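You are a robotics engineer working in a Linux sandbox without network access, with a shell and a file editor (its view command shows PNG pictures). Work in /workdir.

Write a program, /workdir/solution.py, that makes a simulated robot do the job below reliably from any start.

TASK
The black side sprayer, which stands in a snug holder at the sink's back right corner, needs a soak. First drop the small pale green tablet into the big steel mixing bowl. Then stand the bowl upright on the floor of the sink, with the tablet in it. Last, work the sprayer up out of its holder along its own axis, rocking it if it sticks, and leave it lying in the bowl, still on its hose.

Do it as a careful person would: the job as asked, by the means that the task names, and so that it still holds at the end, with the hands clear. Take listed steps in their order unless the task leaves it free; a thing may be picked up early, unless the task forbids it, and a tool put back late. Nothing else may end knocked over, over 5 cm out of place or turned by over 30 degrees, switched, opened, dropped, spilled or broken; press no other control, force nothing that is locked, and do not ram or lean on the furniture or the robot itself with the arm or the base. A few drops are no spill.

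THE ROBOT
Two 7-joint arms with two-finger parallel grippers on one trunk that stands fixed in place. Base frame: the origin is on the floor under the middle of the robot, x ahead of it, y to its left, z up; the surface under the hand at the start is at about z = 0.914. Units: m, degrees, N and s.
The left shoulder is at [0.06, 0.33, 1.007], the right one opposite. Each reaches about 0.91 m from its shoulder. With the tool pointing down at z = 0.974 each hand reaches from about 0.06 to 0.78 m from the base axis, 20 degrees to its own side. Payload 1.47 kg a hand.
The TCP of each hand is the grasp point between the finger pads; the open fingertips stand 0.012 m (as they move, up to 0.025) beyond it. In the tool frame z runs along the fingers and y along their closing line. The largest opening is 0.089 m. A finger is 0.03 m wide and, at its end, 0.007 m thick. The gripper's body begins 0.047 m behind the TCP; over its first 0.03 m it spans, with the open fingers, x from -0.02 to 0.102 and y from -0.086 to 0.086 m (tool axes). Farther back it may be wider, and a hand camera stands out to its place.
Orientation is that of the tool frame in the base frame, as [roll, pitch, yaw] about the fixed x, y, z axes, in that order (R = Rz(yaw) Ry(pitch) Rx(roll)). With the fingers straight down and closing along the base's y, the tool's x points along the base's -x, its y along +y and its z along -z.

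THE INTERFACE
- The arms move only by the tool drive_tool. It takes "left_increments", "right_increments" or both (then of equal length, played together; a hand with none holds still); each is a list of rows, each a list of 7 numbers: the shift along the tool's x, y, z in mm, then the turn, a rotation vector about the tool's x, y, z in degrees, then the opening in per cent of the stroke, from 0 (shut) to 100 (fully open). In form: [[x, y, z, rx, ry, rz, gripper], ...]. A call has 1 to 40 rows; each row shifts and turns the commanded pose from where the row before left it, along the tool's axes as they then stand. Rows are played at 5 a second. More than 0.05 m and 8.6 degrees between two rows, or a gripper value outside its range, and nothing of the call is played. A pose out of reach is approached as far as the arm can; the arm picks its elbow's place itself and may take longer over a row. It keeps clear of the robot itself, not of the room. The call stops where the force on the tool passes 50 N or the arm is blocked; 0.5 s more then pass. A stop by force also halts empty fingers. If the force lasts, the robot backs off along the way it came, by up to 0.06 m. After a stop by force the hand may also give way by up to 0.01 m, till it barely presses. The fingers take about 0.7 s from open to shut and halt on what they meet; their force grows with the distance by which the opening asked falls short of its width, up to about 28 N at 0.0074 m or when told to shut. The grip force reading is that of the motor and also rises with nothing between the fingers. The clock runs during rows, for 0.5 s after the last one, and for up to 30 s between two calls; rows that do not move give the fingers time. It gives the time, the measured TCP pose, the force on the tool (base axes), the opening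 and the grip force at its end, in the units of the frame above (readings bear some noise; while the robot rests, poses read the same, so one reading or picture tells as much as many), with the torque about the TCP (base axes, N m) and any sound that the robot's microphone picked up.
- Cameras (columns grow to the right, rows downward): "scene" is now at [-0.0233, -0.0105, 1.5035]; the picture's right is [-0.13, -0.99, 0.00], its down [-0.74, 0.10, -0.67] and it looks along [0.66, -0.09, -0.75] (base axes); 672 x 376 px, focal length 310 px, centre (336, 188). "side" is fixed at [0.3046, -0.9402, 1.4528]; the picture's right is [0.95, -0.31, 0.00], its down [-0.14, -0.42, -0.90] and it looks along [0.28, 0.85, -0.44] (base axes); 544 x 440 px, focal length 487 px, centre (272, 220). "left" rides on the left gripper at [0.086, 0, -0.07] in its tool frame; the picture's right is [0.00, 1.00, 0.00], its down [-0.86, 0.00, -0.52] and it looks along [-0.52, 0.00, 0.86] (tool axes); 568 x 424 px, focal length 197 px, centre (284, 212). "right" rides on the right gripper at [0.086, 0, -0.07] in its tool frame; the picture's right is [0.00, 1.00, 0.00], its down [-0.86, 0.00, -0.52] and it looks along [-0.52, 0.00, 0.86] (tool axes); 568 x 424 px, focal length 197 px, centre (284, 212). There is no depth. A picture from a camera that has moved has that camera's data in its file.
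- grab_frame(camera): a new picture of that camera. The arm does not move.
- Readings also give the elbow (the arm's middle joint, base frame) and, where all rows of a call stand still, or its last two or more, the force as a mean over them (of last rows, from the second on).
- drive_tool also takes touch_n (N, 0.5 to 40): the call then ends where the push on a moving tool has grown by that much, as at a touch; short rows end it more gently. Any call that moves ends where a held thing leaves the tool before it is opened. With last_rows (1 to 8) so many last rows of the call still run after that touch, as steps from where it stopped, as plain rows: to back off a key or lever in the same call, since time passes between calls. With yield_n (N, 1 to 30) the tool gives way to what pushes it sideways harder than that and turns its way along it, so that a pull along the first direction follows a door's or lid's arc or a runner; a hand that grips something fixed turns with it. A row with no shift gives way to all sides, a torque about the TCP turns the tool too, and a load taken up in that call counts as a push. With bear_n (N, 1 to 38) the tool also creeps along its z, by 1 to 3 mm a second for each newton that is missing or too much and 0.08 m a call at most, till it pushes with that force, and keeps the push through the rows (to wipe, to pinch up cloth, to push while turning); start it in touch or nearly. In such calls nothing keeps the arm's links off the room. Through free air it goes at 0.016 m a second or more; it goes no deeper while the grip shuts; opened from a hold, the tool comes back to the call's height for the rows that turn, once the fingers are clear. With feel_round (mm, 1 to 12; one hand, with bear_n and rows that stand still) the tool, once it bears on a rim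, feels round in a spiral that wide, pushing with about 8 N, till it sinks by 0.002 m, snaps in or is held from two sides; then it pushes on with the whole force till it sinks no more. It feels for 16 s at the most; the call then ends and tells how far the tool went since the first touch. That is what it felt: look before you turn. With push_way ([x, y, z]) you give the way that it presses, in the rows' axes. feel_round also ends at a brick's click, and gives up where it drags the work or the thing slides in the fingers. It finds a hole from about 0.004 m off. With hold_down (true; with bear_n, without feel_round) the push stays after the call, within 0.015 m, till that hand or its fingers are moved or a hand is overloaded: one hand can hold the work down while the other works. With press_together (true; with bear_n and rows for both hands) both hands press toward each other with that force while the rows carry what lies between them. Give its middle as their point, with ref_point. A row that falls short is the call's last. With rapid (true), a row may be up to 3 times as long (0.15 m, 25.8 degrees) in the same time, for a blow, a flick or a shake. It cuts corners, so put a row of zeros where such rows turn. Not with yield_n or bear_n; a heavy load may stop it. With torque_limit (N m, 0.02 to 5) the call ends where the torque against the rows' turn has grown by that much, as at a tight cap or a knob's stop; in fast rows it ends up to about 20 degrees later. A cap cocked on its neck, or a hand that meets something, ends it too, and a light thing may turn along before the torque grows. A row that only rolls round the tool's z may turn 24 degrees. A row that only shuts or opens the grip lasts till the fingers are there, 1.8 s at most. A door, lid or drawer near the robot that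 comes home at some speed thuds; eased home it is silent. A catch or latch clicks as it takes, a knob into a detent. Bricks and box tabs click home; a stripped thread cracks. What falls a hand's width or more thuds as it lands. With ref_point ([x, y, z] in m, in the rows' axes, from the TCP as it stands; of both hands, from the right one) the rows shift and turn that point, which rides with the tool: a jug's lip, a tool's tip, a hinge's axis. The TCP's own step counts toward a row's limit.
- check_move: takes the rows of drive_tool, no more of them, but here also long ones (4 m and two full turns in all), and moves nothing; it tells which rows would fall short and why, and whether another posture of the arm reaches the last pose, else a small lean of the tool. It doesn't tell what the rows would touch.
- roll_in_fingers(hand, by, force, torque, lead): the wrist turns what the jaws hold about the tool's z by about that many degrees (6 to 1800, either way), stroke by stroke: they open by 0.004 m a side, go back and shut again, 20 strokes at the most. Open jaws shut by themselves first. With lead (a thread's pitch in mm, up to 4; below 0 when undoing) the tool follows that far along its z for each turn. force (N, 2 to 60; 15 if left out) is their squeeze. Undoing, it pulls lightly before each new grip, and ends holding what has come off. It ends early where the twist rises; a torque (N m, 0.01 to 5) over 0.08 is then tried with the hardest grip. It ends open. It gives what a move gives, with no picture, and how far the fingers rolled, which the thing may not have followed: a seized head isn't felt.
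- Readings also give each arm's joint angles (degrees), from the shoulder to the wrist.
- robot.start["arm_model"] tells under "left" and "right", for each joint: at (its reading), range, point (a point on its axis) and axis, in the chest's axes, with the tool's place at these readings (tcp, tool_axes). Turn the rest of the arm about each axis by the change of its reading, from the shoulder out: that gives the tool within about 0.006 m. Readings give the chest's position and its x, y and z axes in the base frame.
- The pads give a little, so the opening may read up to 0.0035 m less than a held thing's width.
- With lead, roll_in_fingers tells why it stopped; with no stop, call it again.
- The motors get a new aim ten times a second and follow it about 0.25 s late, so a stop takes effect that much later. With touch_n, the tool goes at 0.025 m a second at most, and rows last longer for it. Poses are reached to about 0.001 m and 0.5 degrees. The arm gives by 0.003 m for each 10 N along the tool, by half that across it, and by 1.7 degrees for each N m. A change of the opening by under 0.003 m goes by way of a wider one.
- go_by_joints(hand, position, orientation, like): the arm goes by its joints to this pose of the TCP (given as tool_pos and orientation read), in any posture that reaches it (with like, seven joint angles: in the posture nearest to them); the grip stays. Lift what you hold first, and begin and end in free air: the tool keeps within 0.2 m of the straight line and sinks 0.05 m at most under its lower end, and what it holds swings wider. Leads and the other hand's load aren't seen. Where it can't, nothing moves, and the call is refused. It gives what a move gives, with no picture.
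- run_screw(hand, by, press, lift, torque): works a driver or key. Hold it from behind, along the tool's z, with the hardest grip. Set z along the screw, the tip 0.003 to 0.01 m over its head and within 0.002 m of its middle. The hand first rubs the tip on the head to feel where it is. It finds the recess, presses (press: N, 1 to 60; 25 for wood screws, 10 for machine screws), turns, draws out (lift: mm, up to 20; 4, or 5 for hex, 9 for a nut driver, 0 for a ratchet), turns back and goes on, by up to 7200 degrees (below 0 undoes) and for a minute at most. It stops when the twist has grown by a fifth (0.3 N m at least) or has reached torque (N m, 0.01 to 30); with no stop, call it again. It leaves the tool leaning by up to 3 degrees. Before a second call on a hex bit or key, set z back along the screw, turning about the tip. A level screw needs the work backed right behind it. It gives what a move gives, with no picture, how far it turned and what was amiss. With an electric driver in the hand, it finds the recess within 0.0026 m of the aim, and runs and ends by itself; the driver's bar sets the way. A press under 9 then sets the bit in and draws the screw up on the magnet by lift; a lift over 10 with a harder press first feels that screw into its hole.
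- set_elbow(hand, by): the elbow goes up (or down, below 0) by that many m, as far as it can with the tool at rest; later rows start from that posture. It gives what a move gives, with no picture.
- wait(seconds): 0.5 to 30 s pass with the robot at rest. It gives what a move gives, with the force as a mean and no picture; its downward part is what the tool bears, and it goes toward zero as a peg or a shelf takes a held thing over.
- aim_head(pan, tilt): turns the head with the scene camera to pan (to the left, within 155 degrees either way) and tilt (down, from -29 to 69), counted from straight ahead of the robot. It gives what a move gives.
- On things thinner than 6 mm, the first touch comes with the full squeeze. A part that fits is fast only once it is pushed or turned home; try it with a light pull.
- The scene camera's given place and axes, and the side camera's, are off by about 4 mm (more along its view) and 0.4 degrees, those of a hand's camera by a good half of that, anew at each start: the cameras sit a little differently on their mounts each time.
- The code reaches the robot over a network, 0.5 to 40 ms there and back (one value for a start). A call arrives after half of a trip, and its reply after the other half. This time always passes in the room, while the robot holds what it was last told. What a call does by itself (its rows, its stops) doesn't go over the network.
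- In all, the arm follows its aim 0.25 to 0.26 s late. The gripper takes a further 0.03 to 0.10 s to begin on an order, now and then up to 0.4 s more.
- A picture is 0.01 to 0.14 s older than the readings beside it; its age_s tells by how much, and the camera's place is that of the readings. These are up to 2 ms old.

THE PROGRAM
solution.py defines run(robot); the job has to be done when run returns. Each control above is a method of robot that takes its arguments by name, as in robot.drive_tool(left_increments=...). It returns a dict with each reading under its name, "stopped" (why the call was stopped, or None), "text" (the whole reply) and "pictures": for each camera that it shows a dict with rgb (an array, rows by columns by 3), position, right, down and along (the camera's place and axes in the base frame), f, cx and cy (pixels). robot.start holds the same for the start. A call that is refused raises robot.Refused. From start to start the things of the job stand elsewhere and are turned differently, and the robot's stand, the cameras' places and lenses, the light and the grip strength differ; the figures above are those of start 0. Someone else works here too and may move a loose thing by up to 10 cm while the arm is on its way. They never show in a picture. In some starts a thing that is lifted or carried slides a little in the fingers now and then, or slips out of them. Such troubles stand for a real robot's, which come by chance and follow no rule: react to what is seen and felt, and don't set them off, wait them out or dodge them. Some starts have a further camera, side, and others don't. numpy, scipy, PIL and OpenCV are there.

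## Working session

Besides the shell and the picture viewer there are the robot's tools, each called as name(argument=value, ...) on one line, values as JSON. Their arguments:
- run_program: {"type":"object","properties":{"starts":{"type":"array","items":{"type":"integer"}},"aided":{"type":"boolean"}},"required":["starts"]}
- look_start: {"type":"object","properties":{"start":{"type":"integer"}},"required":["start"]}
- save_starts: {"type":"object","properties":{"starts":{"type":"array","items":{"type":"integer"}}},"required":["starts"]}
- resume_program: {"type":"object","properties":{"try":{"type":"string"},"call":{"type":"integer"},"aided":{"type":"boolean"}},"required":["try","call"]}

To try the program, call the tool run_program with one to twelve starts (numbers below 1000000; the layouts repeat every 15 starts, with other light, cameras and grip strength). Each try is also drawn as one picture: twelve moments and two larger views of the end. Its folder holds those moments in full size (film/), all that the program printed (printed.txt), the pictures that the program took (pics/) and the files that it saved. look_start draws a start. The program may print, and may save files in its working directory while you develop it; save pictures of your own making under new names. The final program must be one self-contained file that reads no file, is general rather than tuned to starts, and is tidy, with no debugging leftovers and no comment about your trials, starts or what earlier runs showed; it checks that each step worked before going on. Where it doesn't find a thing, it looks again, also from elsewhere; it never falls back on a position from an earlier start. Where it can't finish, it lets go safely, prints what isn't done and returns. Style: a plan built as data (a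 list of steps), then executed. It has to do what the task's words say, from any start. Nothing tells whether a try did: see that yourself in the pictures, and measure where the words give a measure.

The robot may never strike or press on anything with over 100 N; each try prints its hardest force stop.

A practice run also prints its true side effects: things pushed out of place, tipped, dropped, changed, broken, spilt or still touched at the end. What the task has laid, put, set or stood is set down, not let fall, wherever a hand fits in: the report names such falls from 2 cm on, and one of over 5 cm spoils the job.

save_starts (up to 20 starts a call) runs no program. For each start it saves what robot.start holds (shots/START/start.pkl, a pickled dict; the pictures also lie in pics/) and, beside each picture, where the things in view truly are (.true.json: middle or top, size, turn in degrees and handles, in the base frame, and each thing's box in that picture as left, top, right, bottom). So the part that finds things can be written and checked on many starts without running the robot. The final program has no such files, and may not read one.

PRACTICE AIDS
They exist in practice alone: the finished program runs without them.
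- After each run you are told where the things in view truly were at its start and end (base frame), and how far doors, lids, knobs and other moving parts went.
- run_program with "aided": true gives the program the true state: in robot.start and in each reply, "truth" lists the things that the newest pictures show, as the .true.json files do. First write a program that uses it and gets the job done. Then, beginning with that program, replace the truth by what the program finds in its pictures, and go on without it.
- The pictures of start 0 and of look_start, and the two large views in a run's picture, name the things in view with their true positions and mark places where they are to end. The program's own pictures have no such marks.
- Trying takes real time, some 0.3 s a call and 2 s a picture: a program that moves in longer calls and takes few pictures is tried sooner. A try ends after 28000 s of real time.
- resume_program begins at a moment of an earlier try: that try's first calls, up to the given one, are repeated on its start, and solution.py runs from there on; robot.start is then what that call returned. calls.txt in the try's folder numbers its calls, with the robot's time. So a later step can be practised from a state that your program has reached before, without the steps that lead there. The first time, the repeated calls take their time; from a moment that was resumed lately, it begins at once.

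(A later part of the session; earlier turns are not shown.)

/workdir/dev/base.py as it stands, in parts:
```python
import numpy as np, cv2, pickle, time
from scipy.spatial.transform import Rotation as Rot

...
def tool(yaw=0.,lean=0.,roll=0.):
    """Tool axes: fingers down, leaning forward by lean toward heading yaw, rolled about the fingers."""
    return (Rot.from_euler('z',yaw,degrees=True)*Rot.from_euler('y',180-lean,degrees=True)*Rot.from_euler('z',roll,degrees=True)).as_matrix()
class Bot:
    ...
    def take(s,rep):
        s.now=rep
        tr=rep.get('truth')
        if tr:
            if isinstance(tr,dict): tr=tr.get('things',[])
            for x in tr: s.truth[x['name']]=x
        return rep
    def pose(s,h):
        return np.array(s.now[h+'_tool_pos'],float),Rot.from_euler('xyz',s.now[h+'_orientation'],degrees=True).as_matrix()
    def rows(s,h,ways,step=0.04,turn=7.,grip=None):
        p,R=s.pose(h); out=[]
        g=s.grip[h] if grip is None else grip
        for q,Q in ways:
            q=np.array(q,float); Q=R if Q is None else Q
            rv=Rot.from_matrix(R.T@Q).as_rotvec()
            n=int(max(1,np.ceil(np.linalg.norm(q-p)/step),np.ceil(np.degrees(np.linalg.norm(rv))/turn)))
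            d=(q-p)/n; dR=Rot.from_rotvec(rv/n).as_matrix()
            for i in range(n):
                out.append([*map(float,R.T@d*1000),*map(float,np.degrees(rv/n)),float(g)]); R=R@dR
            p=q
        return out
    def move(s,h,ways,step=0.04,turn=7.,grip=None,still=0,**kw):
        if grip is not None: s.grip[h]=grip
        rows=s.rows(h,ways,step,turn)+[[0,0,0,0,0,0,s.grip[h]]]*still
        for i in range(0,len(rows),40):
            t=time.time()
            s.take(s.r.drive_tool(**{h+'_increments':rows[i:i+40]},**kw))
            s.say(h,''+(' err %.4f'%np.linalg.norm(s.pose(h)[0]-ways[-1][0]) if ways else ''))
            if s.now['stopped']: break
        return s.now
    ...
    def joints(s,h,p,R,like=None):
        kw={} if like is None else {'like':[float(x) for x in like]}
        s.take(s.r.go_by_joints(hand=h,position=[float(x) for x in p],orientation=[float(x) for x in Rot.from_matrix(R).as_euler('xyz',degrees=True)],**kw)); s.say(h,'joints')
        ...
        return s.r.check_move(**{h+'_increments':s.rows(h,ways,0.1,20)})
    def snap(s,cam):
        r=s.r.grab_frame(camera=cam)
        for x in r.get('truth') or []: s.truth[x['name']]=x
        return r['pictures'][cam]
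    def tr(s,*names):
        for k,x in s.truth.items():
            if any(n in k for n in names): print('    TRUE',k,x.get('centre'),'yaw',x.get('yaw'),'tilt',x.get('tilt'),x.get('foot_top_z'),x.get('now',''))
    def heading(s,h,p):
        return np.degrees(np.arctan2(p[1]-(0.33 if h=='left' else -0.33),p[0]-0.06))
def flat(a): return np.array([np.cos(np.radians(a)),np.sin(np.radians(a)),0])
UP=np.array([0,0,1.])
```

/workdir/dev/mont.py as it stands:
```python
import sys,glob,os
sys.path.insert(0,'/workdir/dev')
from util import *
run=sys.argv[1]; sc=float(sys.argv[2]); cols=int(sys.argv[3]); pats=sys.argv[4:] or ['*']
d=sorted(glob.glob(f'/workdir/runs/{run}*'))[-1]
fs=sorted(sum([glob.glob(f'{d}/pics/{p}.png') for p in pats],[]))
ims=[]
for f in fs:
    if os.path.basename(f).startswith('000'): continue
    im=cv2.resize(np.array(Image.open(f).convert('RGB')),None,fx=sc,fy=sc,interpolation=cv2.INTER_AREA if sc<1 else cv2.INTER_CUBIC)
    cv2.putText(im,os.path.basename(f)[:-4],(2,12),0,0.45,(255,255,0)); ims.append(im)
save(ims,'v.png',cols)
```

resume_program(try="003_start7", call=71, aided=true)

```text
start 7: the program ran to its end; ended at 119 s after 33 calls; force stops 0; side effects: none; picture: runs/004_start7/film.png
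truly, at the start (base frame, m): dishwasher tablet middle [0.434, -0.382, 0.921], turned 168.0 degrees; steel mixing bowl middle [0.48, -0.19, 0.976], turned -169.0 degrees; sink top [0.64, 0.35, 0.695], turned -90.0 degrees; side sprayer middle [0.917, 0.039, 0.999], turned -90.0 degrees
truly, at the end (base frame, m): dishwasher tablet middle [0.629, 0.15, 0.706], turned 162.0 degrees; steel mixing bowl middle [0.646, 0.117, 0.757], turned -178.0 degrees; sink top [0.64, 0.35, 0.695], turned -90.0 degrees; side sprayer middle [0.693, 0.094, 0.767], turned 3.0 degrees; sprayer trigger middle [0.68, 0.129, 0.734], slid to -0.0 (shut 0.0, open 0.005); tap temperature dial middle [0.905, 0.285, 0.975], turned to 0.0 degrees (shut 0.0, open 75.0); tap lever middle [0.905, 0.283, 1.018], turned to 0.0 degrees (shut 0.0, open 56.0)
truly, parts that move: dishwasher power button slides from 0 (shut) to 3 (open) mm: -0 at the start, -0 to -0 on the way, -0 at the end; dishwasher start button slides from 0 (shut) to 3 (open) mm: -0 at the start, -0 to -0 on the way, -0 at the end; tap lever turns from 0 (shut) to 56 (open) degrees: 0 at the start, 0 to 0 on the way, 0 at the end; tap temperature dial turns from 0 (shut) to 75 (open) degrees: 0 at the start, 0 to 0 on the way, 0 at the end; sprayer trigger slides from 0 (shut) to 5 (open) mm: -0 at the start, -0 to 0.5 on the way, -0 at the end; right sink door turns from 0 (shut) to 120 (open) degrees: 0 at the start, 0 to 0 on the way, 0 at the end
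77 25 -128  err 0.0014
    TRUE side sprayer [0.841, 0.058, 1.099] yaw -85.0 tilt 18 [1.005, 1.192] 
102.3 l 739.9 87.7 1090.4 | -179 60 -134 F 2.1 -2.1 -1.0 T -0.27 -0.38 -0.21 w35.4 J 21 44 30 56 -81 87 -84  err 0.0023
    TRUE side sprayer [0.744, 0.11, 1.099] yaw -25.0 tilt 21 [1.004, 1.193] 
103.5 l 724.7 91.2 1081.7 | -175 52 -118 F 3.1 -1.7 -0.5 T -0.23 -0.44 -0.19 w35.4 J 33 64 26 17 -77 102 -91  err 0.0555 left hand out of reach, approached as far as the arm can: row 3 (row 3: the arm is stretched; short by 0.005 m
    TRUE side sprayer [0.724, 0.114, 1.087] yaw -10.0 tilt 14 [0.994, 1.18] 
104.4 l 722.1 92.0 1077.2 | -173 51 -114 F 3.4 -1.5 -0.2 T -0.31 -0.51 -0.18 w35.4 J 32 62 25 21 -74 102 -87  err 0.1473 left hand out of reach, approached as far as the arm can: row 1 (row 1: the arm is stretched; short by 0.004 m
    TRUE side sprayer [0.72, 0.115, 1.082] yaw -8.0 tilt 13 [0.989, 1.174] 
106.0 l 711.3 96.1 1049.0 | -168 44 -102 F 4.8 -3.2 1.8 T -0.25 -0.61 -0.05 w35.4 J 31 62 25 22 -69 104 -76  err 0.2087 left hand out of reach, approached as far as the arm can: row 4 (row 4: the arm is stretched; short by 0.008 m
    TRUE side sprayer [0.706, 0.119, 1.05] yaw 2.0 tilt 11 [0.96, 1.14] 
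112.5 l 649.4 115.2 796.8 | 180 -14 -44 F 8.7 -0.2 4.6 T -0.33 -0.15 0.39 w35.4 J -16 43 40 101 -33 35 -5  err 0.0086
    TRUE side sprayer [0.632, 0.109, 0.784] yaw -25.0 tilt 122 [0.71, 0.857] 
113.9 l 654.3 115.6 794.4 | 179 -15 -43 F 4.0 -0.7 2.2 T -0.16 -0.12 0.19 w35.4 J -16 44 40 100 -33 34 -6  err 0.0747 stopped in row 4 (left hand): the force on the tool changed by as much as was asked; the commanded pose now li
    TRUE steel mixing bowl [0.646, 0.118, 0.757] yaw -178.0 tilt 0 [0.695, 0.82] 
    TRUE side sprayer [0.637, 0.109, 0.782] yaw -26.0 tilt 123 [0.708, 0.855] 
116.0 l 654.3 115.9 794.5 | 179 -15 -43 F -0.1 0.8 -0.1 T -0.01 -0.01 0.02 w62.9 J -16 44 40 101 -33 34 -6 
    TRUE steel mixing bowl [0.646, 0.117, 0.757] yaw -178.0 tilt 0 [0.695, 0.82] 
    TRUE side sprayer [0.693, 0.094, 0.768] yaw 3.0 tilt 149 [0.679, 0.856] 
    TRUE sprayer trigger [0.68, 0.129, 0.734] yaw None tilt None None -0.0
118.8 l 646.9 108.4 946.5 | 179 -15 -44 F -0.7 -0.9 0.1 T -0.02 0.02 -0.04 w62.9 J -22 30 49 96 -21 51 -12  err 0.0049
    TRUE steel mixing bowl [0.646, 0.117, 0.757] yaw -178.0 tilt 0 [0.695, 0.82] 
    TRUE side sprayer [0.693, 0.094, 0.767] yaw 3.0 tilt 149 [0.679, 0.856] 
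    TRUE sprayer trigger [0.68, 0.129, 0.734] yaw None tilt None None -0.0
```

```bash
cd /workdir/runs; cat $(ls -d */ | tail -1)printed.txt | head -n -10 | tr -d ','; cd ..; python3 dev/mont.py 004 0.6 4
```

```text
93.0 l 900.2 30.4 1043.6 | -180 70 160 F 0.2 0.0 -1.6 T 0.00 0.04 -0.03 w35.4 J 3 72 45 36 -78 14 -142  err 0.0012
    TRUE side sprayer [0.917 0.038 1.048] yaw -90.0 tilt 1 [0.963 1.133] 
94.7 l 899.4 29.4 1058.1 | -180 70 160 F 0.9 -0.7 -2.4 T -0.03 0.04 0.00 w35.4 J 3 71 46 36 -77 16 -144  err 0.0014
    TRUE side sprayer [0.916 0.037 1.062] yaw -90.0 tilt 1 [0.977 1.147] 
96.4 l 899.7 29.2 1073.9 | -180 70 160 F 0.0 0.9 -2.7 T -0.01 -0.01 -0.04 w35.4 J 4 70 48 35 -74 17 -148  err 0.0009
    TRUE side sprayer [0.917 0.037 1.078] yaw -90.0 tilt 1 [0.993 1.163] 
99.4 l 820.6 50.2 1091.2 | -180 60 165 F 0.6 -1.1 -1.1 T -0.05 -0.17 -0.01 w35.4 J -11 46 48 71 -77 25 -128  err 0.0014
    TRUE side sprayer [0.841 0.058 1.099] yaw -85.0 tilt 18 [1.005 1.192] 
102.3 l 739.9 87.7 1090.4 | -179 60 -134 F 2.1 -2.1 -1.0 T -0.27 -0.38 -0.21 w35.4 J 21 44 30 56 -81 87 -84  err 0.0023
    TRUE side sprayer [0.744 0.11 1.099] yaw -25.0 tilt 21 [1.004 1.193] 
103.5 l 724.7 91.2 1081.7 | -175 52 -118 F 3.1 -1.7 -0.5 T -0.23 -0.44 -0.19 w35.4 J 33 64 26 17 -77 102 -91  err 0.0555 left hand out of reach approached as far as the arm can: row 3 (row 3: the arm is stretched; short by 0.005 m
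    TRUE side sprayer [0.724 0.114 1.087] yaw -10.0 tilt 14 [0.994 1.18] 
104.4 l 722.1 92.0 1077.2 | -173 51 -114 F 3.4 -1.5 -0.2 T -0.31 -0.51 -0.18 w35.4 J 32 62 25 21 -74 102 -87  err 0.1473 left hand out of reach approached as far as the arm can: row 1 (row 1: the arm is stretched; short by 0.004 m
    TRUE side sprayer [0.72 0.115 1.082] yaw -8.0 tilt 13 [0.989 1.174] 
106.0 l 711.3 96.1 1049.0 | -168 44 -102 F 4.8 -3.2 1.8 T -0.25 -0.61 -0.05 w35.4 J 31 62 25 22 -69 104 -76  err 0.2087 left hand out of reach approached as far as the arm can: row 4 (row 4: the arm is stretched; short by 0.008 m
    TRUE side sprayer [0.706 0.119 1.05] yaw 2.0 tilt 11 [0.96 1.14] 
112.5 l 649.4 115.2 796.8 | 180 -14 -44 F 8.7 -0.2 4.6 T -0.33 -0.15 0.39 w35.4 J -16 43 40 101 -33 35 -5  err 0.0086
    TRUE side sprayer [0.632 0.109 0.784] yaw -25.0 tilt 122 [0.71 0.857] 
113.9 l 654.3 115.6 794.4 | 179 -15 -43 F 4.0 -0.7 2.2 T -0.16 -0.12 0.19 w35.4 J -16 44 40 100 -33 34 -6  err 0.0747 stopped in row 4 (left hand): the force on the tool changed by as much as was asked; the commanded pose now li
```

View /workdir/v.png

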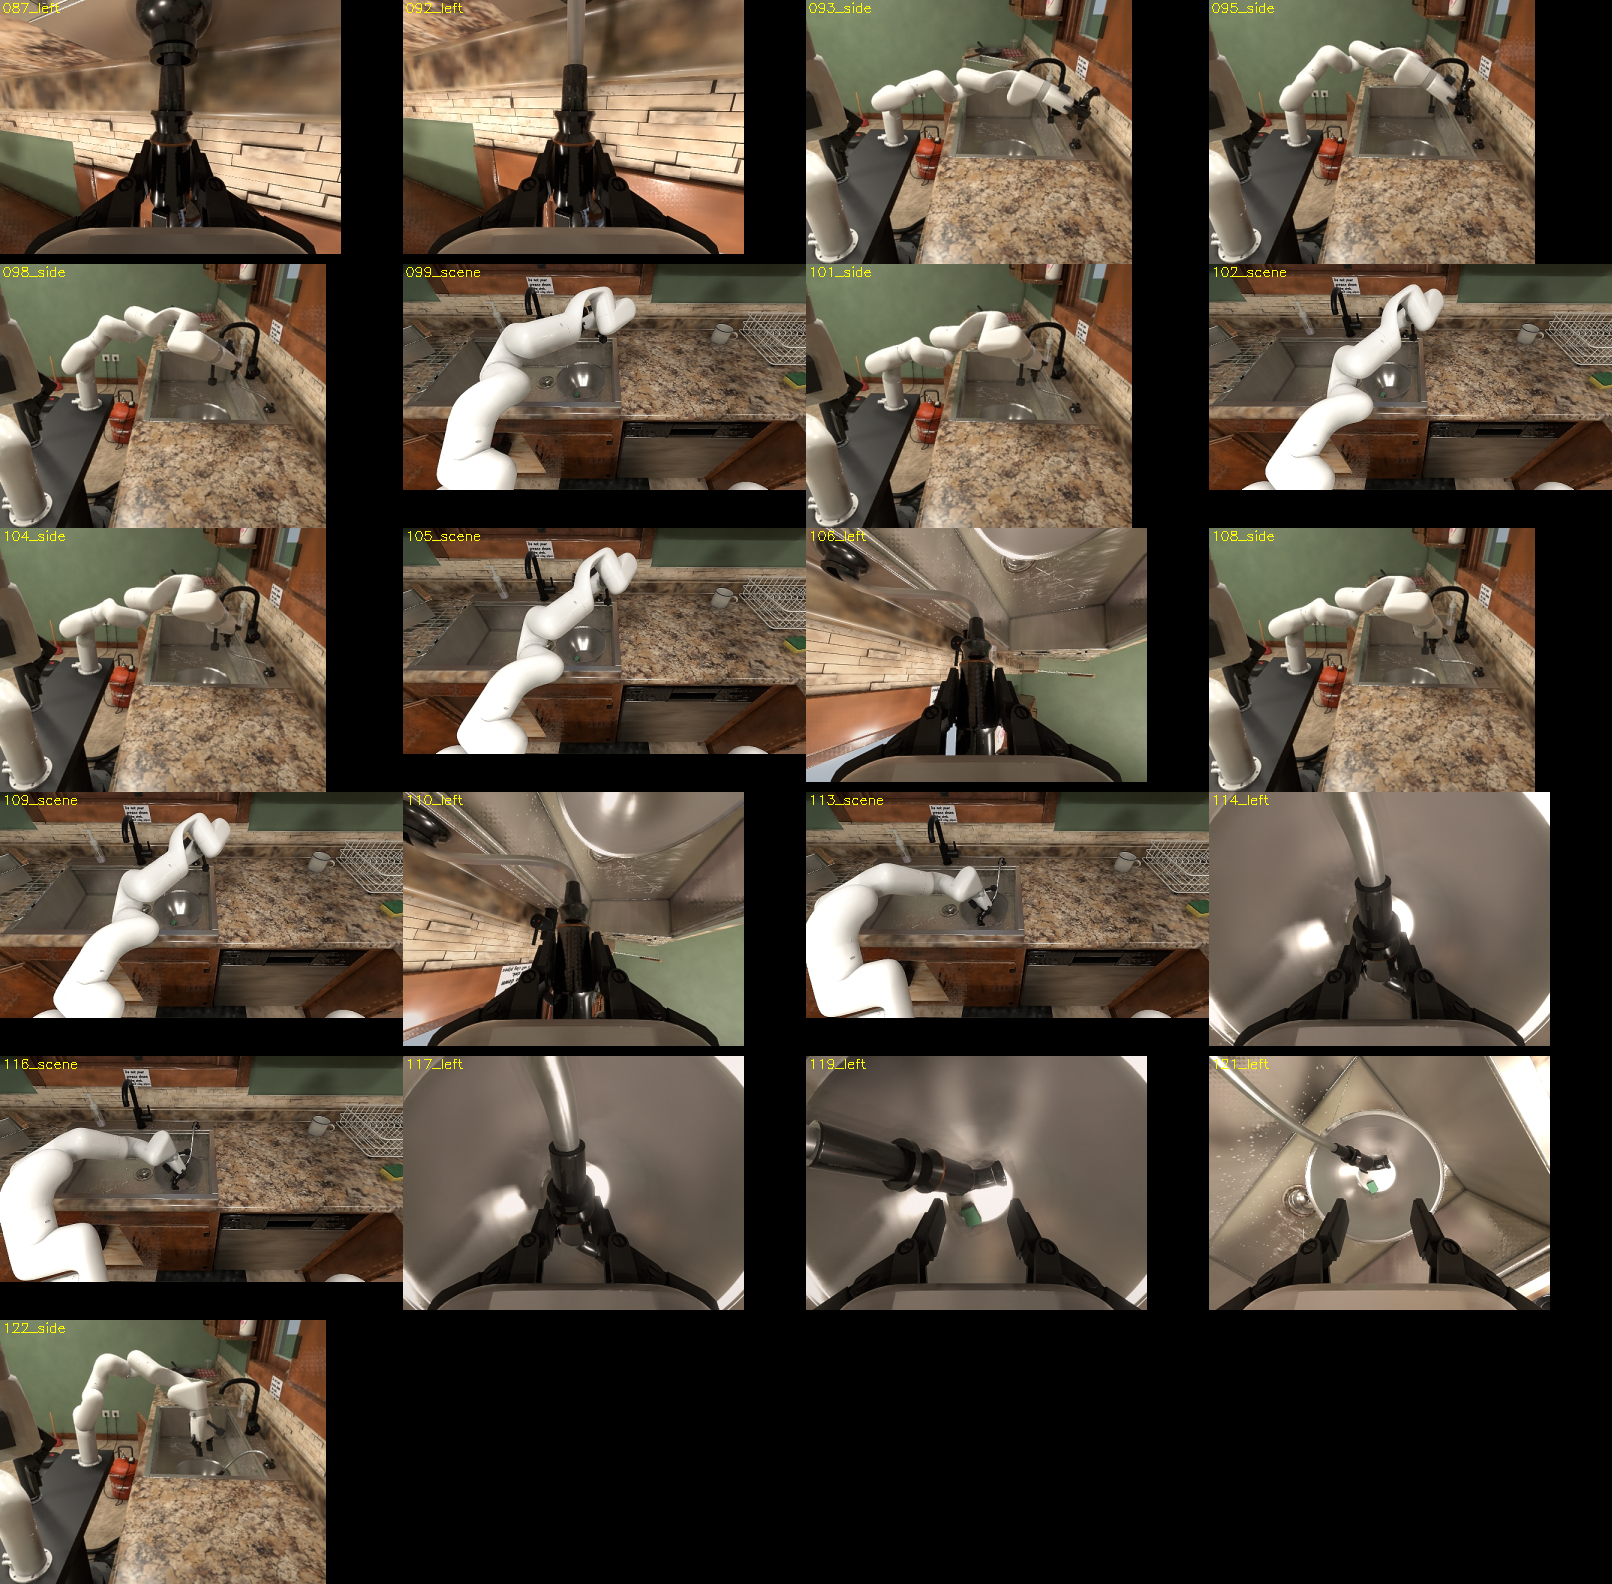

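```bash
cd /workdir; cat > dev/e3.py <<'E'
def run(robot):
    b=Bot(robot); h='left'
    S=np.array([0.64,0.35,0]); C=np.array([0.646,0.118,0.695])
    b.move(h,[(b.pose(h)[0]+UP*0.045,None)],step=0.005,still=3)
    for p,l in [([0.89,0.033,1.12],73),([0.88,0.036,1.16],76),([0.87,0.04,1.20],79),([0.855,0.045,1.24],82),([0.84,0.05,1.28],85),([0.82,0.055,1.32],88),([0.80,0.06,1.36],90),([0.78,0.07,1.40],92)]:
        r=b.move(h,[(p,tool(-19,l))],step=0.005,touch_n=6); b.move(h,[],still=4)
        if r['stopped']: break
    b.snap('side'); b.snap(h); b.snap('scene')
    b.move(h,[([0.78,0.07,1.2],tool(-19,70))],step=0.01,still=4); b.snap('side'); b.snap(h)
    b.move(h,[([0.82,0.06,1.12],tool(-19,70))],step=0.01,still=4); b.snap('side')
E
cat dev/base.py dev/e3.py > solution.py
```

```text
(no output)
```

resume_program(try="003_start7", call=71, aided=true)

```text
start 7: the program ran to its end; ended at 133 s after 25 calls; force stops 0; side effects: sprayer is still touched; picture: runs/005_start7/film.png
truly, at the start (base frame, m): dishwasher tablet middle [0.434, -0.382, 0.921], turned 168.0 degrees; steel mixing bowl middle [0.48, -0.19, 0.976], turned -169.0 degrees; sink top [0.64, 0.35, 0.695], turned -90.0 degrees; side sprayer middle [0.917, 0.039, 0.999], turned -90.0 degrees
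truly, at the end (base frame, m): dishwasher tablet middle [0.629, 0.15, 0.706], turned 162.0 degrees; steel mixing bowl middle [0.646, 0.118, 0.757], turned -178.0 degrees; sink top [0.64, 0.35, 0.695], turned -90.0 degrees; side sprayer middle [0.837, 0.066, 1.126], turned -89.0 degrees; sprayer trigger middle [0.8, 0.057, 1.158], slid to -0.0 (shut 0.0, open 0.005); tap temperature dial middle [0.905, 0.285, 0.975], turned to 0.0 degrees (shut 0.0, open 75.0); hand-written notice middle [0.98, 0.328, 1.157], turned -90.0 degrees; vase middle [0.929, -0.163, 1.442], turned -94.0 degrees; arrow card middle [0.885, -0.238, 1.402], turned 180.0 degrees
truly, parts that move: sprayer trigger slides from 0 (shut) to 5 (open) mm: -0 at the start, -0 to -0 on the way, -0 at the end; tap lever turns from 0 (shut) to 56 (open) degrees: 0 at the start, 0 to 0 on the way, 0 at the end; sash window slides from 0 (shut) to 380 (open) mm: -0 at the start, -0 to -0 on the way, -0 at the end; tap temperature dial turns from 0 (shut) to 75 (open) degrees: 0 at the start, 0 to 0 on the way, 0 at the end
94.1 l 900.7 29.8 1074.2 | -180 70 160 F -0.5 -0.9 -2.3 T 0.01 0.01 0.01 w35.4 J 4 71 48 34 -74 18 -149  err 0.0010
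96.7 l 889.1 33.1 1119.6 | -180 73 161 F 0.0 -0.2 -2.6 T 0.04 -0.02 -0.02 w35.4 J 2 64 45 40 -76 16 -142  err 0.0010
98.0 l 889.1 32.8 1119.5 | -180 73 161 F 0.2 -0.2 -2.4 T 0.00 -0.03 0.01 w35.4 J 2 64 45 40 -76 16 -142 
100.3 l 879.6 35.6 1159.5 | -180 76 161 F -0.2 0.5 -1.6 T -0.03 0.03 0.00 w35.4 J 0 60 44 43 -78 14 -137  err 0.0008
101.6 l 879.9 35.7 1160.5 | -180 76 161 F -0.3 -0.5 -2.8 T 0.00 0.02 0.00 w35.4 J 1 60 44 43 -78 14 -137 
103.9 l 870.0 39.6 1199.8 | 180 79 161 F -0.3 -0.6 -1.9 T 0.00 0.05 0.00 w35.4 J -2 57 47 44 -82 14 -135  err 0.0004
105.3 l 870.2 39.8 1199.4 | -180 79 161 F 0.2 -0.3 -2.2 T -0.01 0.03 0.00 w35.4 J -2 57 47 44 -82 14 -135 
107.6 l 855.4 44.2 1240.2 | -180 82 161 F 0.7 0.0 -2.0 T 0.02 -0.01 -0.02 w35.4 J -3 52 46 47 -83 13 -131  err 0.0009
108.9 l 855.5 44.1 1240.7 | -180 82 162 F 0.0 -0.8 -1.7 T 0.00 0.06 0.00 w35.4 J -3 52 46 47 -83 13 -131 
111.2 l 838.5 51.7 1279.9 | 176 85 157 F 0.5 0.4 -1.8 T -0.01 0.01 0.00 w35.4 J -5 47 45 50 -84 12 -128  err 0.0023
112.6 l 838.5 51.6 1279.8 | 176 85 157 F 0.2 -0.1 -2.2 T 0.01 0.04 -0.03 w35.4 J -5 47 45 50 -84 12 -128 
115.0 l 821.3 55.5 1320.2 | -179 88 162 F -0.3 0.3 -1.1 T -0.02 0.04 0.00 w35.4 J -6 43 44 52 -84 10 -124  err 0.0014
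116.3 l 821.2 55.4 1320.1 | -179 88 162 F 0.3 -0.1 -2.2 T 0.00 0.05 0.00 w35.4 J -6 43 44 52 -84 10 -124 
119.0 l 799.1 59.6 1360.5 | 108 90 89 F 0.6 -0.7 -2.0 T -0.01 0.07 -0.01 w35.4 J -8 38 45 54 -82 10 -124  err 0.0011
120.3 l 799.2 59.6 1360.2 | 122 90 104 F 0.3 -0.2 -1.9 T -0.04 0.04 -0.01 w35.4 J -8 38 45 54 -82 10 -124 
122.9 l 780.1 70.6 1399.4 | -0 88 -20 F 0.5 1.1 -2.4 T 0.01 0.03 -0.01 w35.4 J -12 36 50 56 -81 10 -127  err 0.0009
124.2 l 780.3 70.6 1399.2 | -1 88 -20 F 0.3 0.1 -1.4 T 0.01 0.04 -0.02 w35.4 J -12 36 50 56 -81 10 -126 
129.6 l 780.3 69.7 1199.9 | -179 70 162 F 1.1 -0.1 -1.6 T -0.04 -0.17 0.02 w35.4 J -21 33 51 80 -74 15 -128  err 0.0004
132.8 l 820.0 58.1 1121.3 | 180 70 160 F -0.8 0.1 0.7 T -0.02 -0.13 -0.03 w35.4 J -11 42 40 72 -89 10 -115  err 0.0023
```

```bash
cd /workdir; python3 dev/mont.py 005 0.8 3
```

```text
(no output)
```

View /workdir/v.png

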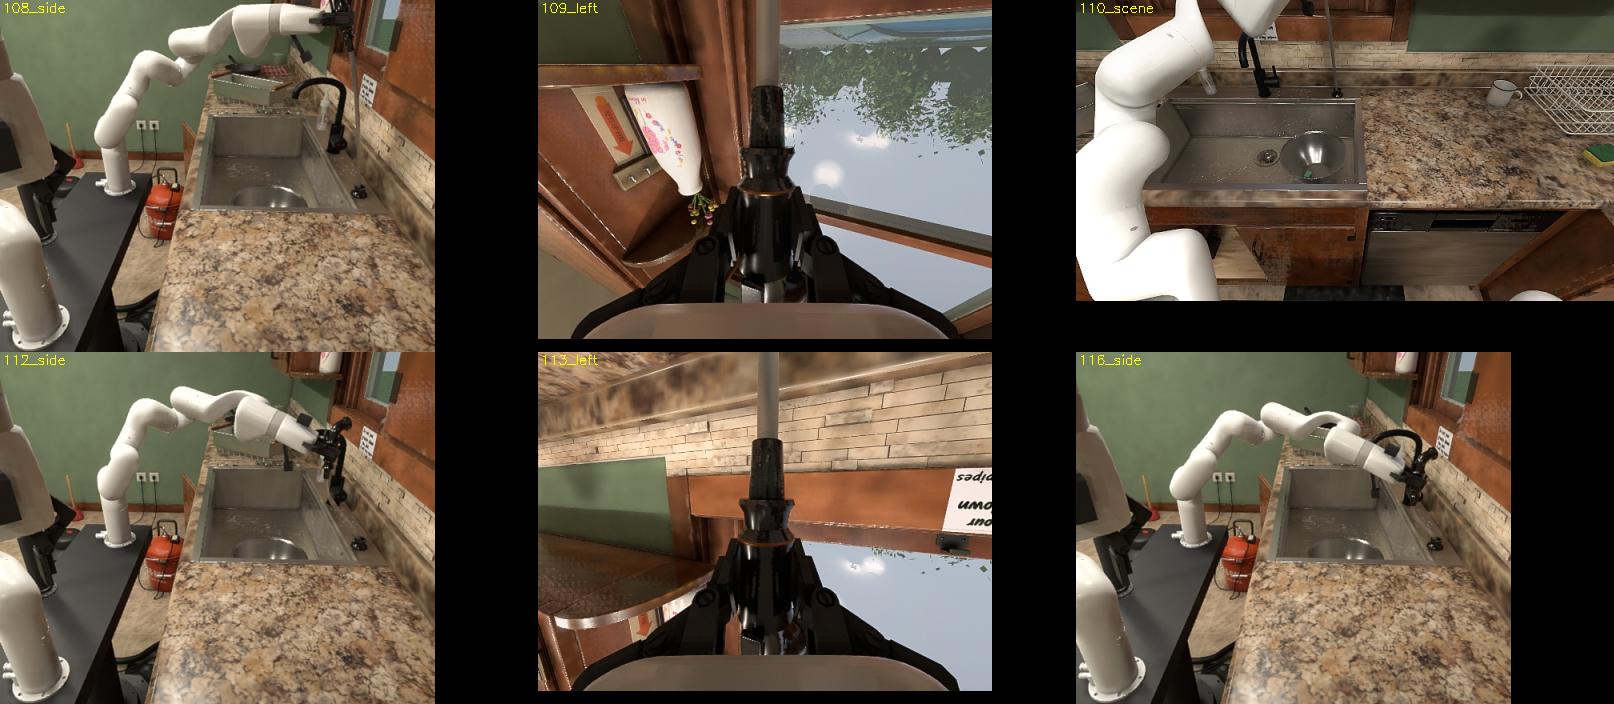

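```bash
cd /workdir; python3 - <<'E'
s=open('dev/base.py').read()
a=s.index("    def rows(");b=s.index("    def move(")
s=s[:a]+'''    def rows(s,h,ways,step=0.04,turn=7.,grip=None):
        if not ways: return []
        p,R=s.pose(h); g=s.grip[h]
        P=[p];Q=[R]
        for q,X in ways: P.append(np.array(q,float)); Q.append(Q[-1] if X is None else X)
        P=np.array(P); Q=Rot.from_matrix(np.array(Q))
        cost=np.maximum(np.linalg.norm(np.diff(P,axis=0),axis=1)/step,np.degrees((Q[:-1].inv()*Q[1:]).magnitude())/turn)+1e-6
        at=np.r_[0,np.cumsum(cost)]
        n=int(np.ceil(at[-1]+(2 if step>0.008 else 0))); i=np.arange(n)
        w=np.minimum(3,np.minimum(i+1,n-i)) if step>0.008 else np.ones(n)
        t=np.clip(np.r_[0,np.cumsum(w)]/w.sum()*at[-1],0,at[-1])
        X=np.stack([np.interp(t,at,P[:,k]) for k in range(3)],1); Y=Slerp(at,Q)(t)
        return np.c_[Y[:-1].inv().apply(np.diff(X,axis=0))*1000,(Y[:-1].inv()*Y[1:]).as_rotvec(degrees=True),np.full(n,g)].tolist()
'''+s[b:]
s=s.replace("import Rotation as Rot","import Rotation as Rot, Slerp")
s=s.replace("""    def snap(s,cam):""","""    def snap(s,cam,tag=''):""").replace("""        return r['pictures'][cam]""","""        s.n+=1
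        if tag: pickle.dump({'pic':r['pictures'][cam],'truth':dict(s.truth),'now':{k:v for k,v in s.now.items() if k not in('pictures','truth')}},open('s%02d_%s_%s.pkl'%(s.n,tag,cam),'wb'))
        return r['pictures'][cam]""")
open('dev/base.py','w').write(s)
E
cat > dev/e4.py <<'E'
def bowl_to(b,h,B,C,hd2,roll):
    hd=b.heading(h,B); lean=12
    R=tool(hd,lean,roll)
    G=B-flat(hd)*0.117+UP*0.110
    b.joints(h,G-R[:,2]*0.09+UP*0.0,R,[-hd if h=='left' else hd,20,0,90,0,60,roll if h=='right' else -roll]); b.move(h,[],grip=65,still=1); b.snap(h,'bowl'); b.tr('bowl')
    B=np.array(b.truth['steel mixing bowl']['centre']); B[2]=0.914;  G=B-flat(hd)*0.117+UP*0.110
    b.move(h,[(G-R[:,2]*0.05,R)]); b.snap(h,'bowl')
    b.move(h,[(G,R)],step=0.005,touch_n=4); b.tr('bowl')
    b.move(h,[],grip=0,still=1); b.tr('bowl')
    b.move(h,[(G+UP*0.035,R)],step=0.01,still=3); b.snap(h,'heldbowl'); b.tr('bowl','tablet')
    R=tool(hd2,lean,roll); G=C-flat(hd2)*0.117+UP*0.11
    b.move(h,[([G[0],G[1],1.06],R)],step=0.025,turn=4,still=3); b.tr('bowl'); b.snap('side'); b.snap(h,'heldbowl'); b.snap('scene','heldbowl')
    b.move(h,[(G+UP*0.03,R)],step=0.015); b.tr('bowl')
    b.move(h,[(G-UP*0.03,R)],step=0.003,touch_n=2.5); b.tr('bowl')
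    b.move(h,[],still=3)
    b.move(h,[],grip=55,still=1); b.tr('bowl')
    p=b.pose(h)[0]-R[:,2]*0.06
    b.move(h,[(p,R),([p[0]-0.03,p[1],1.1],R)],step=0.02); b.tr('bowl','tablet'); b.snap(h,'placed')
def park(b,h):
    p=np.array([0.25,0.55*(1 if h=='left' else -1),1.25]); b.joints(h,p,tool(b.heading(h,p),0,180),[-48,-15,0,80,0,115,0])
def run(robot):
    b=Bot(robot)
    S=np.array(b.truth['sink']['top']); S[2]=0
    park(b,'left'); park(b,'right')
    b.take(robot.aim_head(pan=0,tilt=45)); b.snap('scene','survey')
    b.take(robot.aim_head(pan=25,tilt=42)); b.snap('scene','survey')
    b.take(robot.aim_head(pan=-30,tilt=45)); b.snap('scene','survey')
    b.take(robot.aim_head(pan=10,tilt=45))
    h='right'
    for z in (1.12,1.02):
        B=np.array(b.truth['steel mixing bowl']['centre']); B[2]=0.914; T=np.array(b.truth['dishwasher tablet']['centre']); ty=b.truth['dishwasher tablet']['yaw']
        away=np.degrees(np.arctan2(*(T-B)[1::-1])); away=np.clip(away,b.heading(h,T)-100,b.heading(h,T)+100)
        yaw=min([ty+k*90 for k in range(-5,6)],key=lambda a:abs(a-away))
        R=tool(yaw,0,180)
        b.move(h,[([T[0],T[1],z],R)],grip=65); b.snap(h,'tablet'); b.tr('tablet','bowl')
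    T=np.array(b.truth['dishwasher tablet']['centre'])
    b.move(h,[([T[0],T[1],0.97],R)]); b.snap(h,'tablet'); b.tr('tablet')
    b.move(h,[([T[0],T[1],0.941],R)],step=0.005,touch_n=3); 
    b.move(h,[],grip=0,still=1)
    b.move(h,[([T[0],T[1],1.09],R)]); b.snap(h,'heldtab'); b.tr('tablet')
    P=B-R[:,0]*0.01
    b.move(h,[(P+UP*0.18,R)]); b.snap(h,'bowl'); b.tr('tablet','bowl')
    B=np.array(b.truth['steel mixing bowl']['centre']); B[2]=0.914; P=B-R[:,0]*0.01
    b.move(h,[(P+UP*0.18,R),(P+UP*0.055,R)],step=0.02)
    b.move(h,[(P+UP*0.01,R)],step=0.004,touch_n=3); b.tr('tablet','bowl')
    b.move(h,[(b.pose(h)[0]+UP*0.003,R)],step=0.005)
    b.move(h,[],grip=55,still=1)
    b.move(h,[(P+UP*0.2,R)]); b.snap(h,'dropped'); b.tr('tablet','bowl')
    B=np.array(b.truth['steel mixing bowl']['centre']); B[2]=0.914
    if np.hypot(B[0]-0.06,B[1]-0.33)>0.8:
        C=S+[-0.06,-0.57,0.914]; bowl_to(b,'right',B,C,b.heading('right',C),-90)
        B=np.array(b.truth['steel mixing bowl']['centre']); B[2]=0.914
    park(b,'right')
    h='left'; C=S+[-0.02,-0.15,0.695]
    bowl_to(b,h,B,C,-70,90)
    C=np.array(b.truth['steel mixing bowl']['centre']); C[2]=0.695
    b.move(h,[(C+[-0.03,-0.03,0.33],tool(-20,0,90))],grip=75); b.snap(h,'placed')
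    G=S+[0.262,-0.319,0.995]; hd=b.heading(h,G); R=tool(hd,72)
    b.joints(h,G-R[:,2]*0.2+UP*0.03,R,[-hd-30,25,35,95,-90,15,-95]); b.move(h,[],still=1); b.snap(h,'spray')
    b.move(h,[(G-R[:,2]*0.13+R[:,1]*0.08,R)]); b.snap(h,'spray')
    b.move(h,[(G-R[:,2]*0.06,R)]); b.snap(h,'spray')
    b.move(h,[(G,R)],step=0.005,touch_n=5); b.snap(h,'spray')
    b.move(h,[],grip=0,still=3); b.tr('side spray'); b.snap(h,'gripped')
    for i in range(4):
        r=b.move(h,[(b.pose(h)[0]+UP*0.015,None)],step=0.003,touch_n=15); b.tr('side spray')
    b.snap(h,'out')
    if b.truth['side sprayer']['centre'][2]<1.035: return
    b.move(h,[(G+UP*0.31-flat(hd)*0.08,tool(hd,85))],step=0.02,still=3); b.tr('side spray'); b.snap(h,'out')
    b.move(h,[(S+[0.02,-0.24,1.24],tool(hd,75,-35))],step=0.02,turn=5,still=3); b.tr('side spray'); b.snap('side')
    b.move(h,[(S+[-0.04,-0.17,1.08],tool(0,40,-80))],step=0.02,turn=5,still=3); b.tr('side spray'); b.snap('side')
    R=tool(115,-20)
    b.move(h,[(C+flat(115)*0.02+UP*0.24,R)],step=0.02,turn=5,still=3); b.tr('side spray'); b.snap('side'); b.snap(h,'over')
    R=tool(115,-28)
    b.move(h,[(C+flat(115)*0.0+UP*0.14,R)],step=0.015,turn=5,still=3); b.tr('side spray'); b.snap(h,'over')
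    for i in range(3):
        b.move(h,[(C-flat(115)*0.01+UP*0.04,R)],step=0.004,touch_n=2); b.move(h,[],still=3); b.tr('side spray','bowl')
        if b.now[h+'_contact_force'][2]>2: break
    b.snap(h,'low'); b.snap('scene')
    b.move(h,[],grip=70,still=3); b.tr('spray','bowl'); b.snap(h)
    p=b.pose(h)[0]-R[:,2]*0.06
    b.move(h,[(p,R),(C+UP*0.27+flat(115)*0.08,tool(115,0))],step=0.02,still=3); b.tr('spray','bowl','tablet'); b.snap(h,'end')
    b.move(h,[(C+UP*0.42+[-0.1,0.08,0],None)]); park(b,h); b.snap('scene','end'); b.snap('side')
E
cat dev/base.py dev/e4.py > solution.py; cat >> solution.py <<'E'
_run=run
def run(robot):
    import sys,io,traceback
    o=sys.stdout; sys.stdout=f=open('log.txt','w')
    try: _run(robot)
    except Exception: traceback.print_exc(file=f); print(traceback.format_exc()[-300:],file=o)
    finally: sys.stdout=o; f.close()
E
```

```text
(no output)
```

run_program(starts=[0,1,3,4,11,12], aided=true)

```text
start 0: the program ran to its end; ended at 129 s after 92 calls; force stops 0; side effects: none; picture: runs/006_start0/film.png
truly, at the start (base frame, m): dishwasher tablet middle [0.602, -0.494, 0.921], turned -158.0 degrees; steel mixing bowl middle [0.554, -0.243, 0.976], turned -42.0 degrees; sink top [0.64, 0.45, 0.695], turned -90.0 degrees; side sprayer middle [0.917, 0.139, 0.999], turned -90.0 degrees
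truly, at the end (base frame, m): dishwasher tablet middle [0.631, 0.306, 0.706], turned 178.0 degrees; steel mixing bowl middle [0.626, 0.295, 0.757], turned -61.0 degrees; side sprayer middle [0.628, 0.29, 0.768], turned 73.0 degrees
truly, parts that move: dishwasher power button slides from 0 (shut) to 3 (open) mm: -0 at the start, -0 to -0 on the way, -0 at the end; tap lever turns from 0 (shut) to 56 (open) degrees: 0 at the start, 0 to 0 on the way, 0 at the end; tap temperature dial turns from 0 (shut) to 75 (open) degrees: 0 at the start, 0 to 0 on the way, 0 at the end; sprayer trigger slides from 0 (shut) to 5 (open) mm: -0 at the start, -0 to -0 on the way, -0 at the end; soap pump slides from 0 (shut) to 14 (open) mm: -0 at the start, -0 to -0 on the way, -0 at the end; right sink door turns from 0 (shut) to 120 (open) degrees: 0 at the start, 0 to 0 on the way, 0 at the end; sash window slides from 0 (shut) to 380 (open) mm: -0 at the start, -0 to -0 on the way, -0 at the end

start 1: the program ran to its end; ended at 131 s after 92 calls; force stops 0; side effects: none; picture: runs/006_start1/film.png
truly, at the start (base frame, m): dishwasher tablet middle [0.369, -0.507, 0.921], turned 42.0 degrees; steel mixing bowl middle [0.555, -0.159, 0.976], turned -42.0 degrees; sink top [0.49, 0.45, 0.695], turned -90.0 degrees; side sprayer middle [0.767, 0.139, 0.999], turned -90.0 degrees; sprayer trigger middle [0.731, 0.131, 1.032], slid to -0.0 (shut 0.0, open 0.005)
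truly, at the end (base frame, m): dishwasher tablet middle [0.484, 0.295, 0.706], turned 17.0 degrees; steel mixing bowl middle [0.473, 0.293, 0.757], turned -66.0 degrees; sink top [0.49, 0.45, 0.695], turned -90.0 degrees; side sprayer middle [0.474, 0.285, 0.767], turned 75.0 degrees; sponge middle [0.385, -0.74, 0.93]
truly, parts that move: sprayer trigger slides from 0 (shut) to 5 (open) mm: -0 at the start, -0 to -0 on the way, -0 at the end; cloth drawer slides from 0 (shut) to 380 (open) mm: 0 at the start, 0 to 0 on the way, 0 at the end; tap lever turns from 0 (shut) to 56 (open) degrees: 0 at the start, 0 to 0 on the way, 0 at the end; tap temperature dial turns from 0 (shut) to 75 (open) degrees: 0 at the start, 0 to 0 on the way, 0 at the end; soap pump slides from 0 (shut) to 14 (open) mm: -0 at the start, -0 to -0 on the way, -0 at the end; right sink door turns from 0 (shut) to 120 (open) degrees: 0 at the start, 0 to 0 on the way, 0 at the end; sash window slides from 0 (shut) to 380 (open) mm: -0 at the start, -0 to -0 on the way, -0 at the end

start 3: the program ran to its end; ended at 136 s after 92 calls; force stops 0; side effects: none; picture: runs/006_start3/film.png
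truly, at the start (base frame, m): dishwasher tablet middle [0.292, -0.349, 0.921], turned 48.0 degrees; steel mixing bowl middle [0.558, -0.216, 0.976], turned -8.0 degrees; sink top [0.49, 0.55, 0.695], turned -90.0 degrees; side sprayer middle [0.768, 0.239, 0.999], turned -90.0 degrees
truly, at the end (base frame, m): dishwasher tablet middle [0.481, 0.398, 0.706], turned 25.0 degrees; steel mixing bowl middle [0.472, 0.393, 0.757], turned -31.0 degrees; side sprayer middle [0.476, 0.376, 0.77], turned 61.0 degrees; sponge middle [0.385, -0.64, 0.93]
truly, parts that move: dishwasher power button slides from 0 (shut) to 3 (open) mm: -0 at the start, -0 to -0 on the way, -0 at the end; sprayer trigger slides from 0 (shut) to 5 (open) mm: -0 at the start, -0 to -0 on the way, -0 at the end; tap lever turns from 0 (shut) to 56 (open) degrees: 0 at the start, 0 to 0 on the way, 0 at the end; tap temperature dial turns from 0 (shut) to 75 (open) degrees: 0 at the start, 0 to 0 on the way, 0 at the end; soap pump slides from 0 (shut) to 14 (open) mm: -0 at the start, -0 to -0 on the way, -0 at the end; right sink door turns from 0 (shut) to 120 (open) degrees: 0 at the start, 0 to 0 on the way, 0 at the end; sash window slides from 0 (shut) to 380 (open) mm: -0 at the start, -0 to -0 on the way, -0 at the end

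start 4: the program ran to its end; ended at 150 s after 111 calls; force stops 0; side effects: none; picture: runs/006_start4/film.png
truly, at the start (base frame, m): dishwasher tablet middle [0.391, -0.514, 0.921], turned 120.0 degrees; steel mixing bowl middle [0.605, -0.297, 0.976], turned -100.0 degrees; sink top [0.64, 0.5, 0.695], turned -90.0 degrees; side sprayer middle [0.917, 0.189, 0.999], turned -90.0 degrees
truly, at the end (base frame, m): dishwasher tablet middle [0.631, 0.344, 0.706], turned 108.0 degrees; steel mixing bowl middle [0.62, 0.344, 0.757], turned -112.0 degrees; side sprayer middle [0.625, 0.326, 0.77], turned 62.0 degrees
truly, parts that move: dishwasher start button slides from 0 (shut) to 3 (open) mm: -0 at the start, -0 to -0 on the way, -0 at the end; cloth drawer slides from 0 (shut) to 380 (open) mm: 0 at the start, 0 to 0 on the way, 0 at the end; dishwasher power button slides from 0 (shut) to 3 (open) mm: -0 at the start, -0 to -0 on the way, -0 at the end; sprayer trigger slides from 0 (shut) to 5 (open) mm: -0 at the start, -0 to -0 on the way, -0 at the end; tap lever turns from 0 (shut) to 56 (open) degrees: 0 at the start, 0 to 0 on the way, 0 at the end; tap temperature dial turns from 0 (shut) to 75 (open) degrees: 0 at the start, 0 to 0 on the way, 0 at the end; soap pump slides from 0 (shut) to 14 (open) mm: -0 at the start, -0 to -0 on the way, -0 at the end; right sink door turns from 0 (shut) to 120 (open) degrees: 0 at the start, 0 to 0 on the way, 0 at the end

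start 11: the program ran to its end; ended at 153 s after 111 calls; force stops 0; side effects: none; picture: runs/006_start11/film.png
truly, at the start (base frame, m): dishwasher tablet middle [0.604, -0.566, 0.921], turned 164.0 degrees; steel mixing bowl middle [0.752, -0.236, 0.976], turned -131.0 degrees; sink top [0.64, 0.4, 0.695], turned -90.0 degrees; side sprayer middle [0.917, 0.089, 0.999], turned -90.0 degrees
truly, at the end (base frame, m): dishwasher tablet middle [0.634, 0.271, 0.706], turned -180.0 degrees; steel mixing bowl middle [0.624, 0.245, 0.757], turned -125.0 degrees; sink top [0.64, 0.4, 0.695], turned -90.0 degrees; side sprayer middle [0.625, 0.237, 0.768], turned 68.0 degrees
truly, parts that move: sprayer trigger slides from 0 (shut) to 5 (open) mm: -0 at the start, -0 to -0 on the way, -0 at the end; tap lever turns from 0 (shut) to 56 (open) degrees: 0 at the start, 0 to 0 on the way, 0 at the end; tap temperature dial turns from 0 (shut) to 75 (open) degrees: 0 at the start, 0 to 0 on the way, 0 at the end; soap pump slides from 0 (shut) to 14 (open) mm: -0 at the start, -0 to -0 on the way, -0 at the end; right sink door turns from 0 (shut) to 120 (open) degrees: 0 at the start, 0 to 0 on the way, 0 at the end; sash window slides from 0 (shut) to 380 (open) mm: -0 at the start, -0 to -0 on the way, -0 at the end

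start 12: the program ran to its end; ended at 160 s after 111 calls; force stops 0; side effects: none; picture: runs/006_start12/film.png
truly, at the start (base frame, m): dishwasher tablet middle [0.394, -0.583, 0.921], turned 158.0 degrees; steel mixing bowl middle [0.624, -0.272, 0.976], turned 7.0 degrees; sink top [0.64, 0.35, 0.695], turned -90.0 degrees; side sprayer middle [0.917, 0.039, 0.999], turned -90.0 degrees
truly, at the end (base frame, m): dishwasher tablet middle [0.656, 0.201, 0.706], turned 111.0 degrees; steel mixing bowl middle [0.625, 0.195, 0.757], turned -40.0 degrees; sink top [0.64, 0.35, 0.695], turned -90.0 degrees; side sprayer middle [0.648, 0.174, 0.754], turned -16.0 degrees
truly, parts that move: dishwasher power button slides from 0 (shut) to 3 (open) mm: -0 at the start, -0 to -0 on the way, -0 at the end; sprayer trigger slides from 0 (shut) to 5 (open) mm: -0 at the start, -0 to -0 on the way, -0 at the end; tap lever turns from 0 (shut) to 56 (open) degrees: 0 at the start, 0 to 0 on the way, 0 at the end; tap temperature dial turns from 0 (shut) to 75 (open) degrees: 0 at the start, 0 to 0 on the way, 0 at the end; soap pump slides from 0 (shut) to 14 (open) mm: -0 at the start, -0 to -0 on the way, -0 at the end; right sink door turns from 0 (shut) to 120 (open) degrees: 0 at the start, 0 to 0 on the way, 0 at the end; sash window slides from 0 (shut) to 380 (open) mm: -0 at the start, -0 to -0 on the way, -0 at the end
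```

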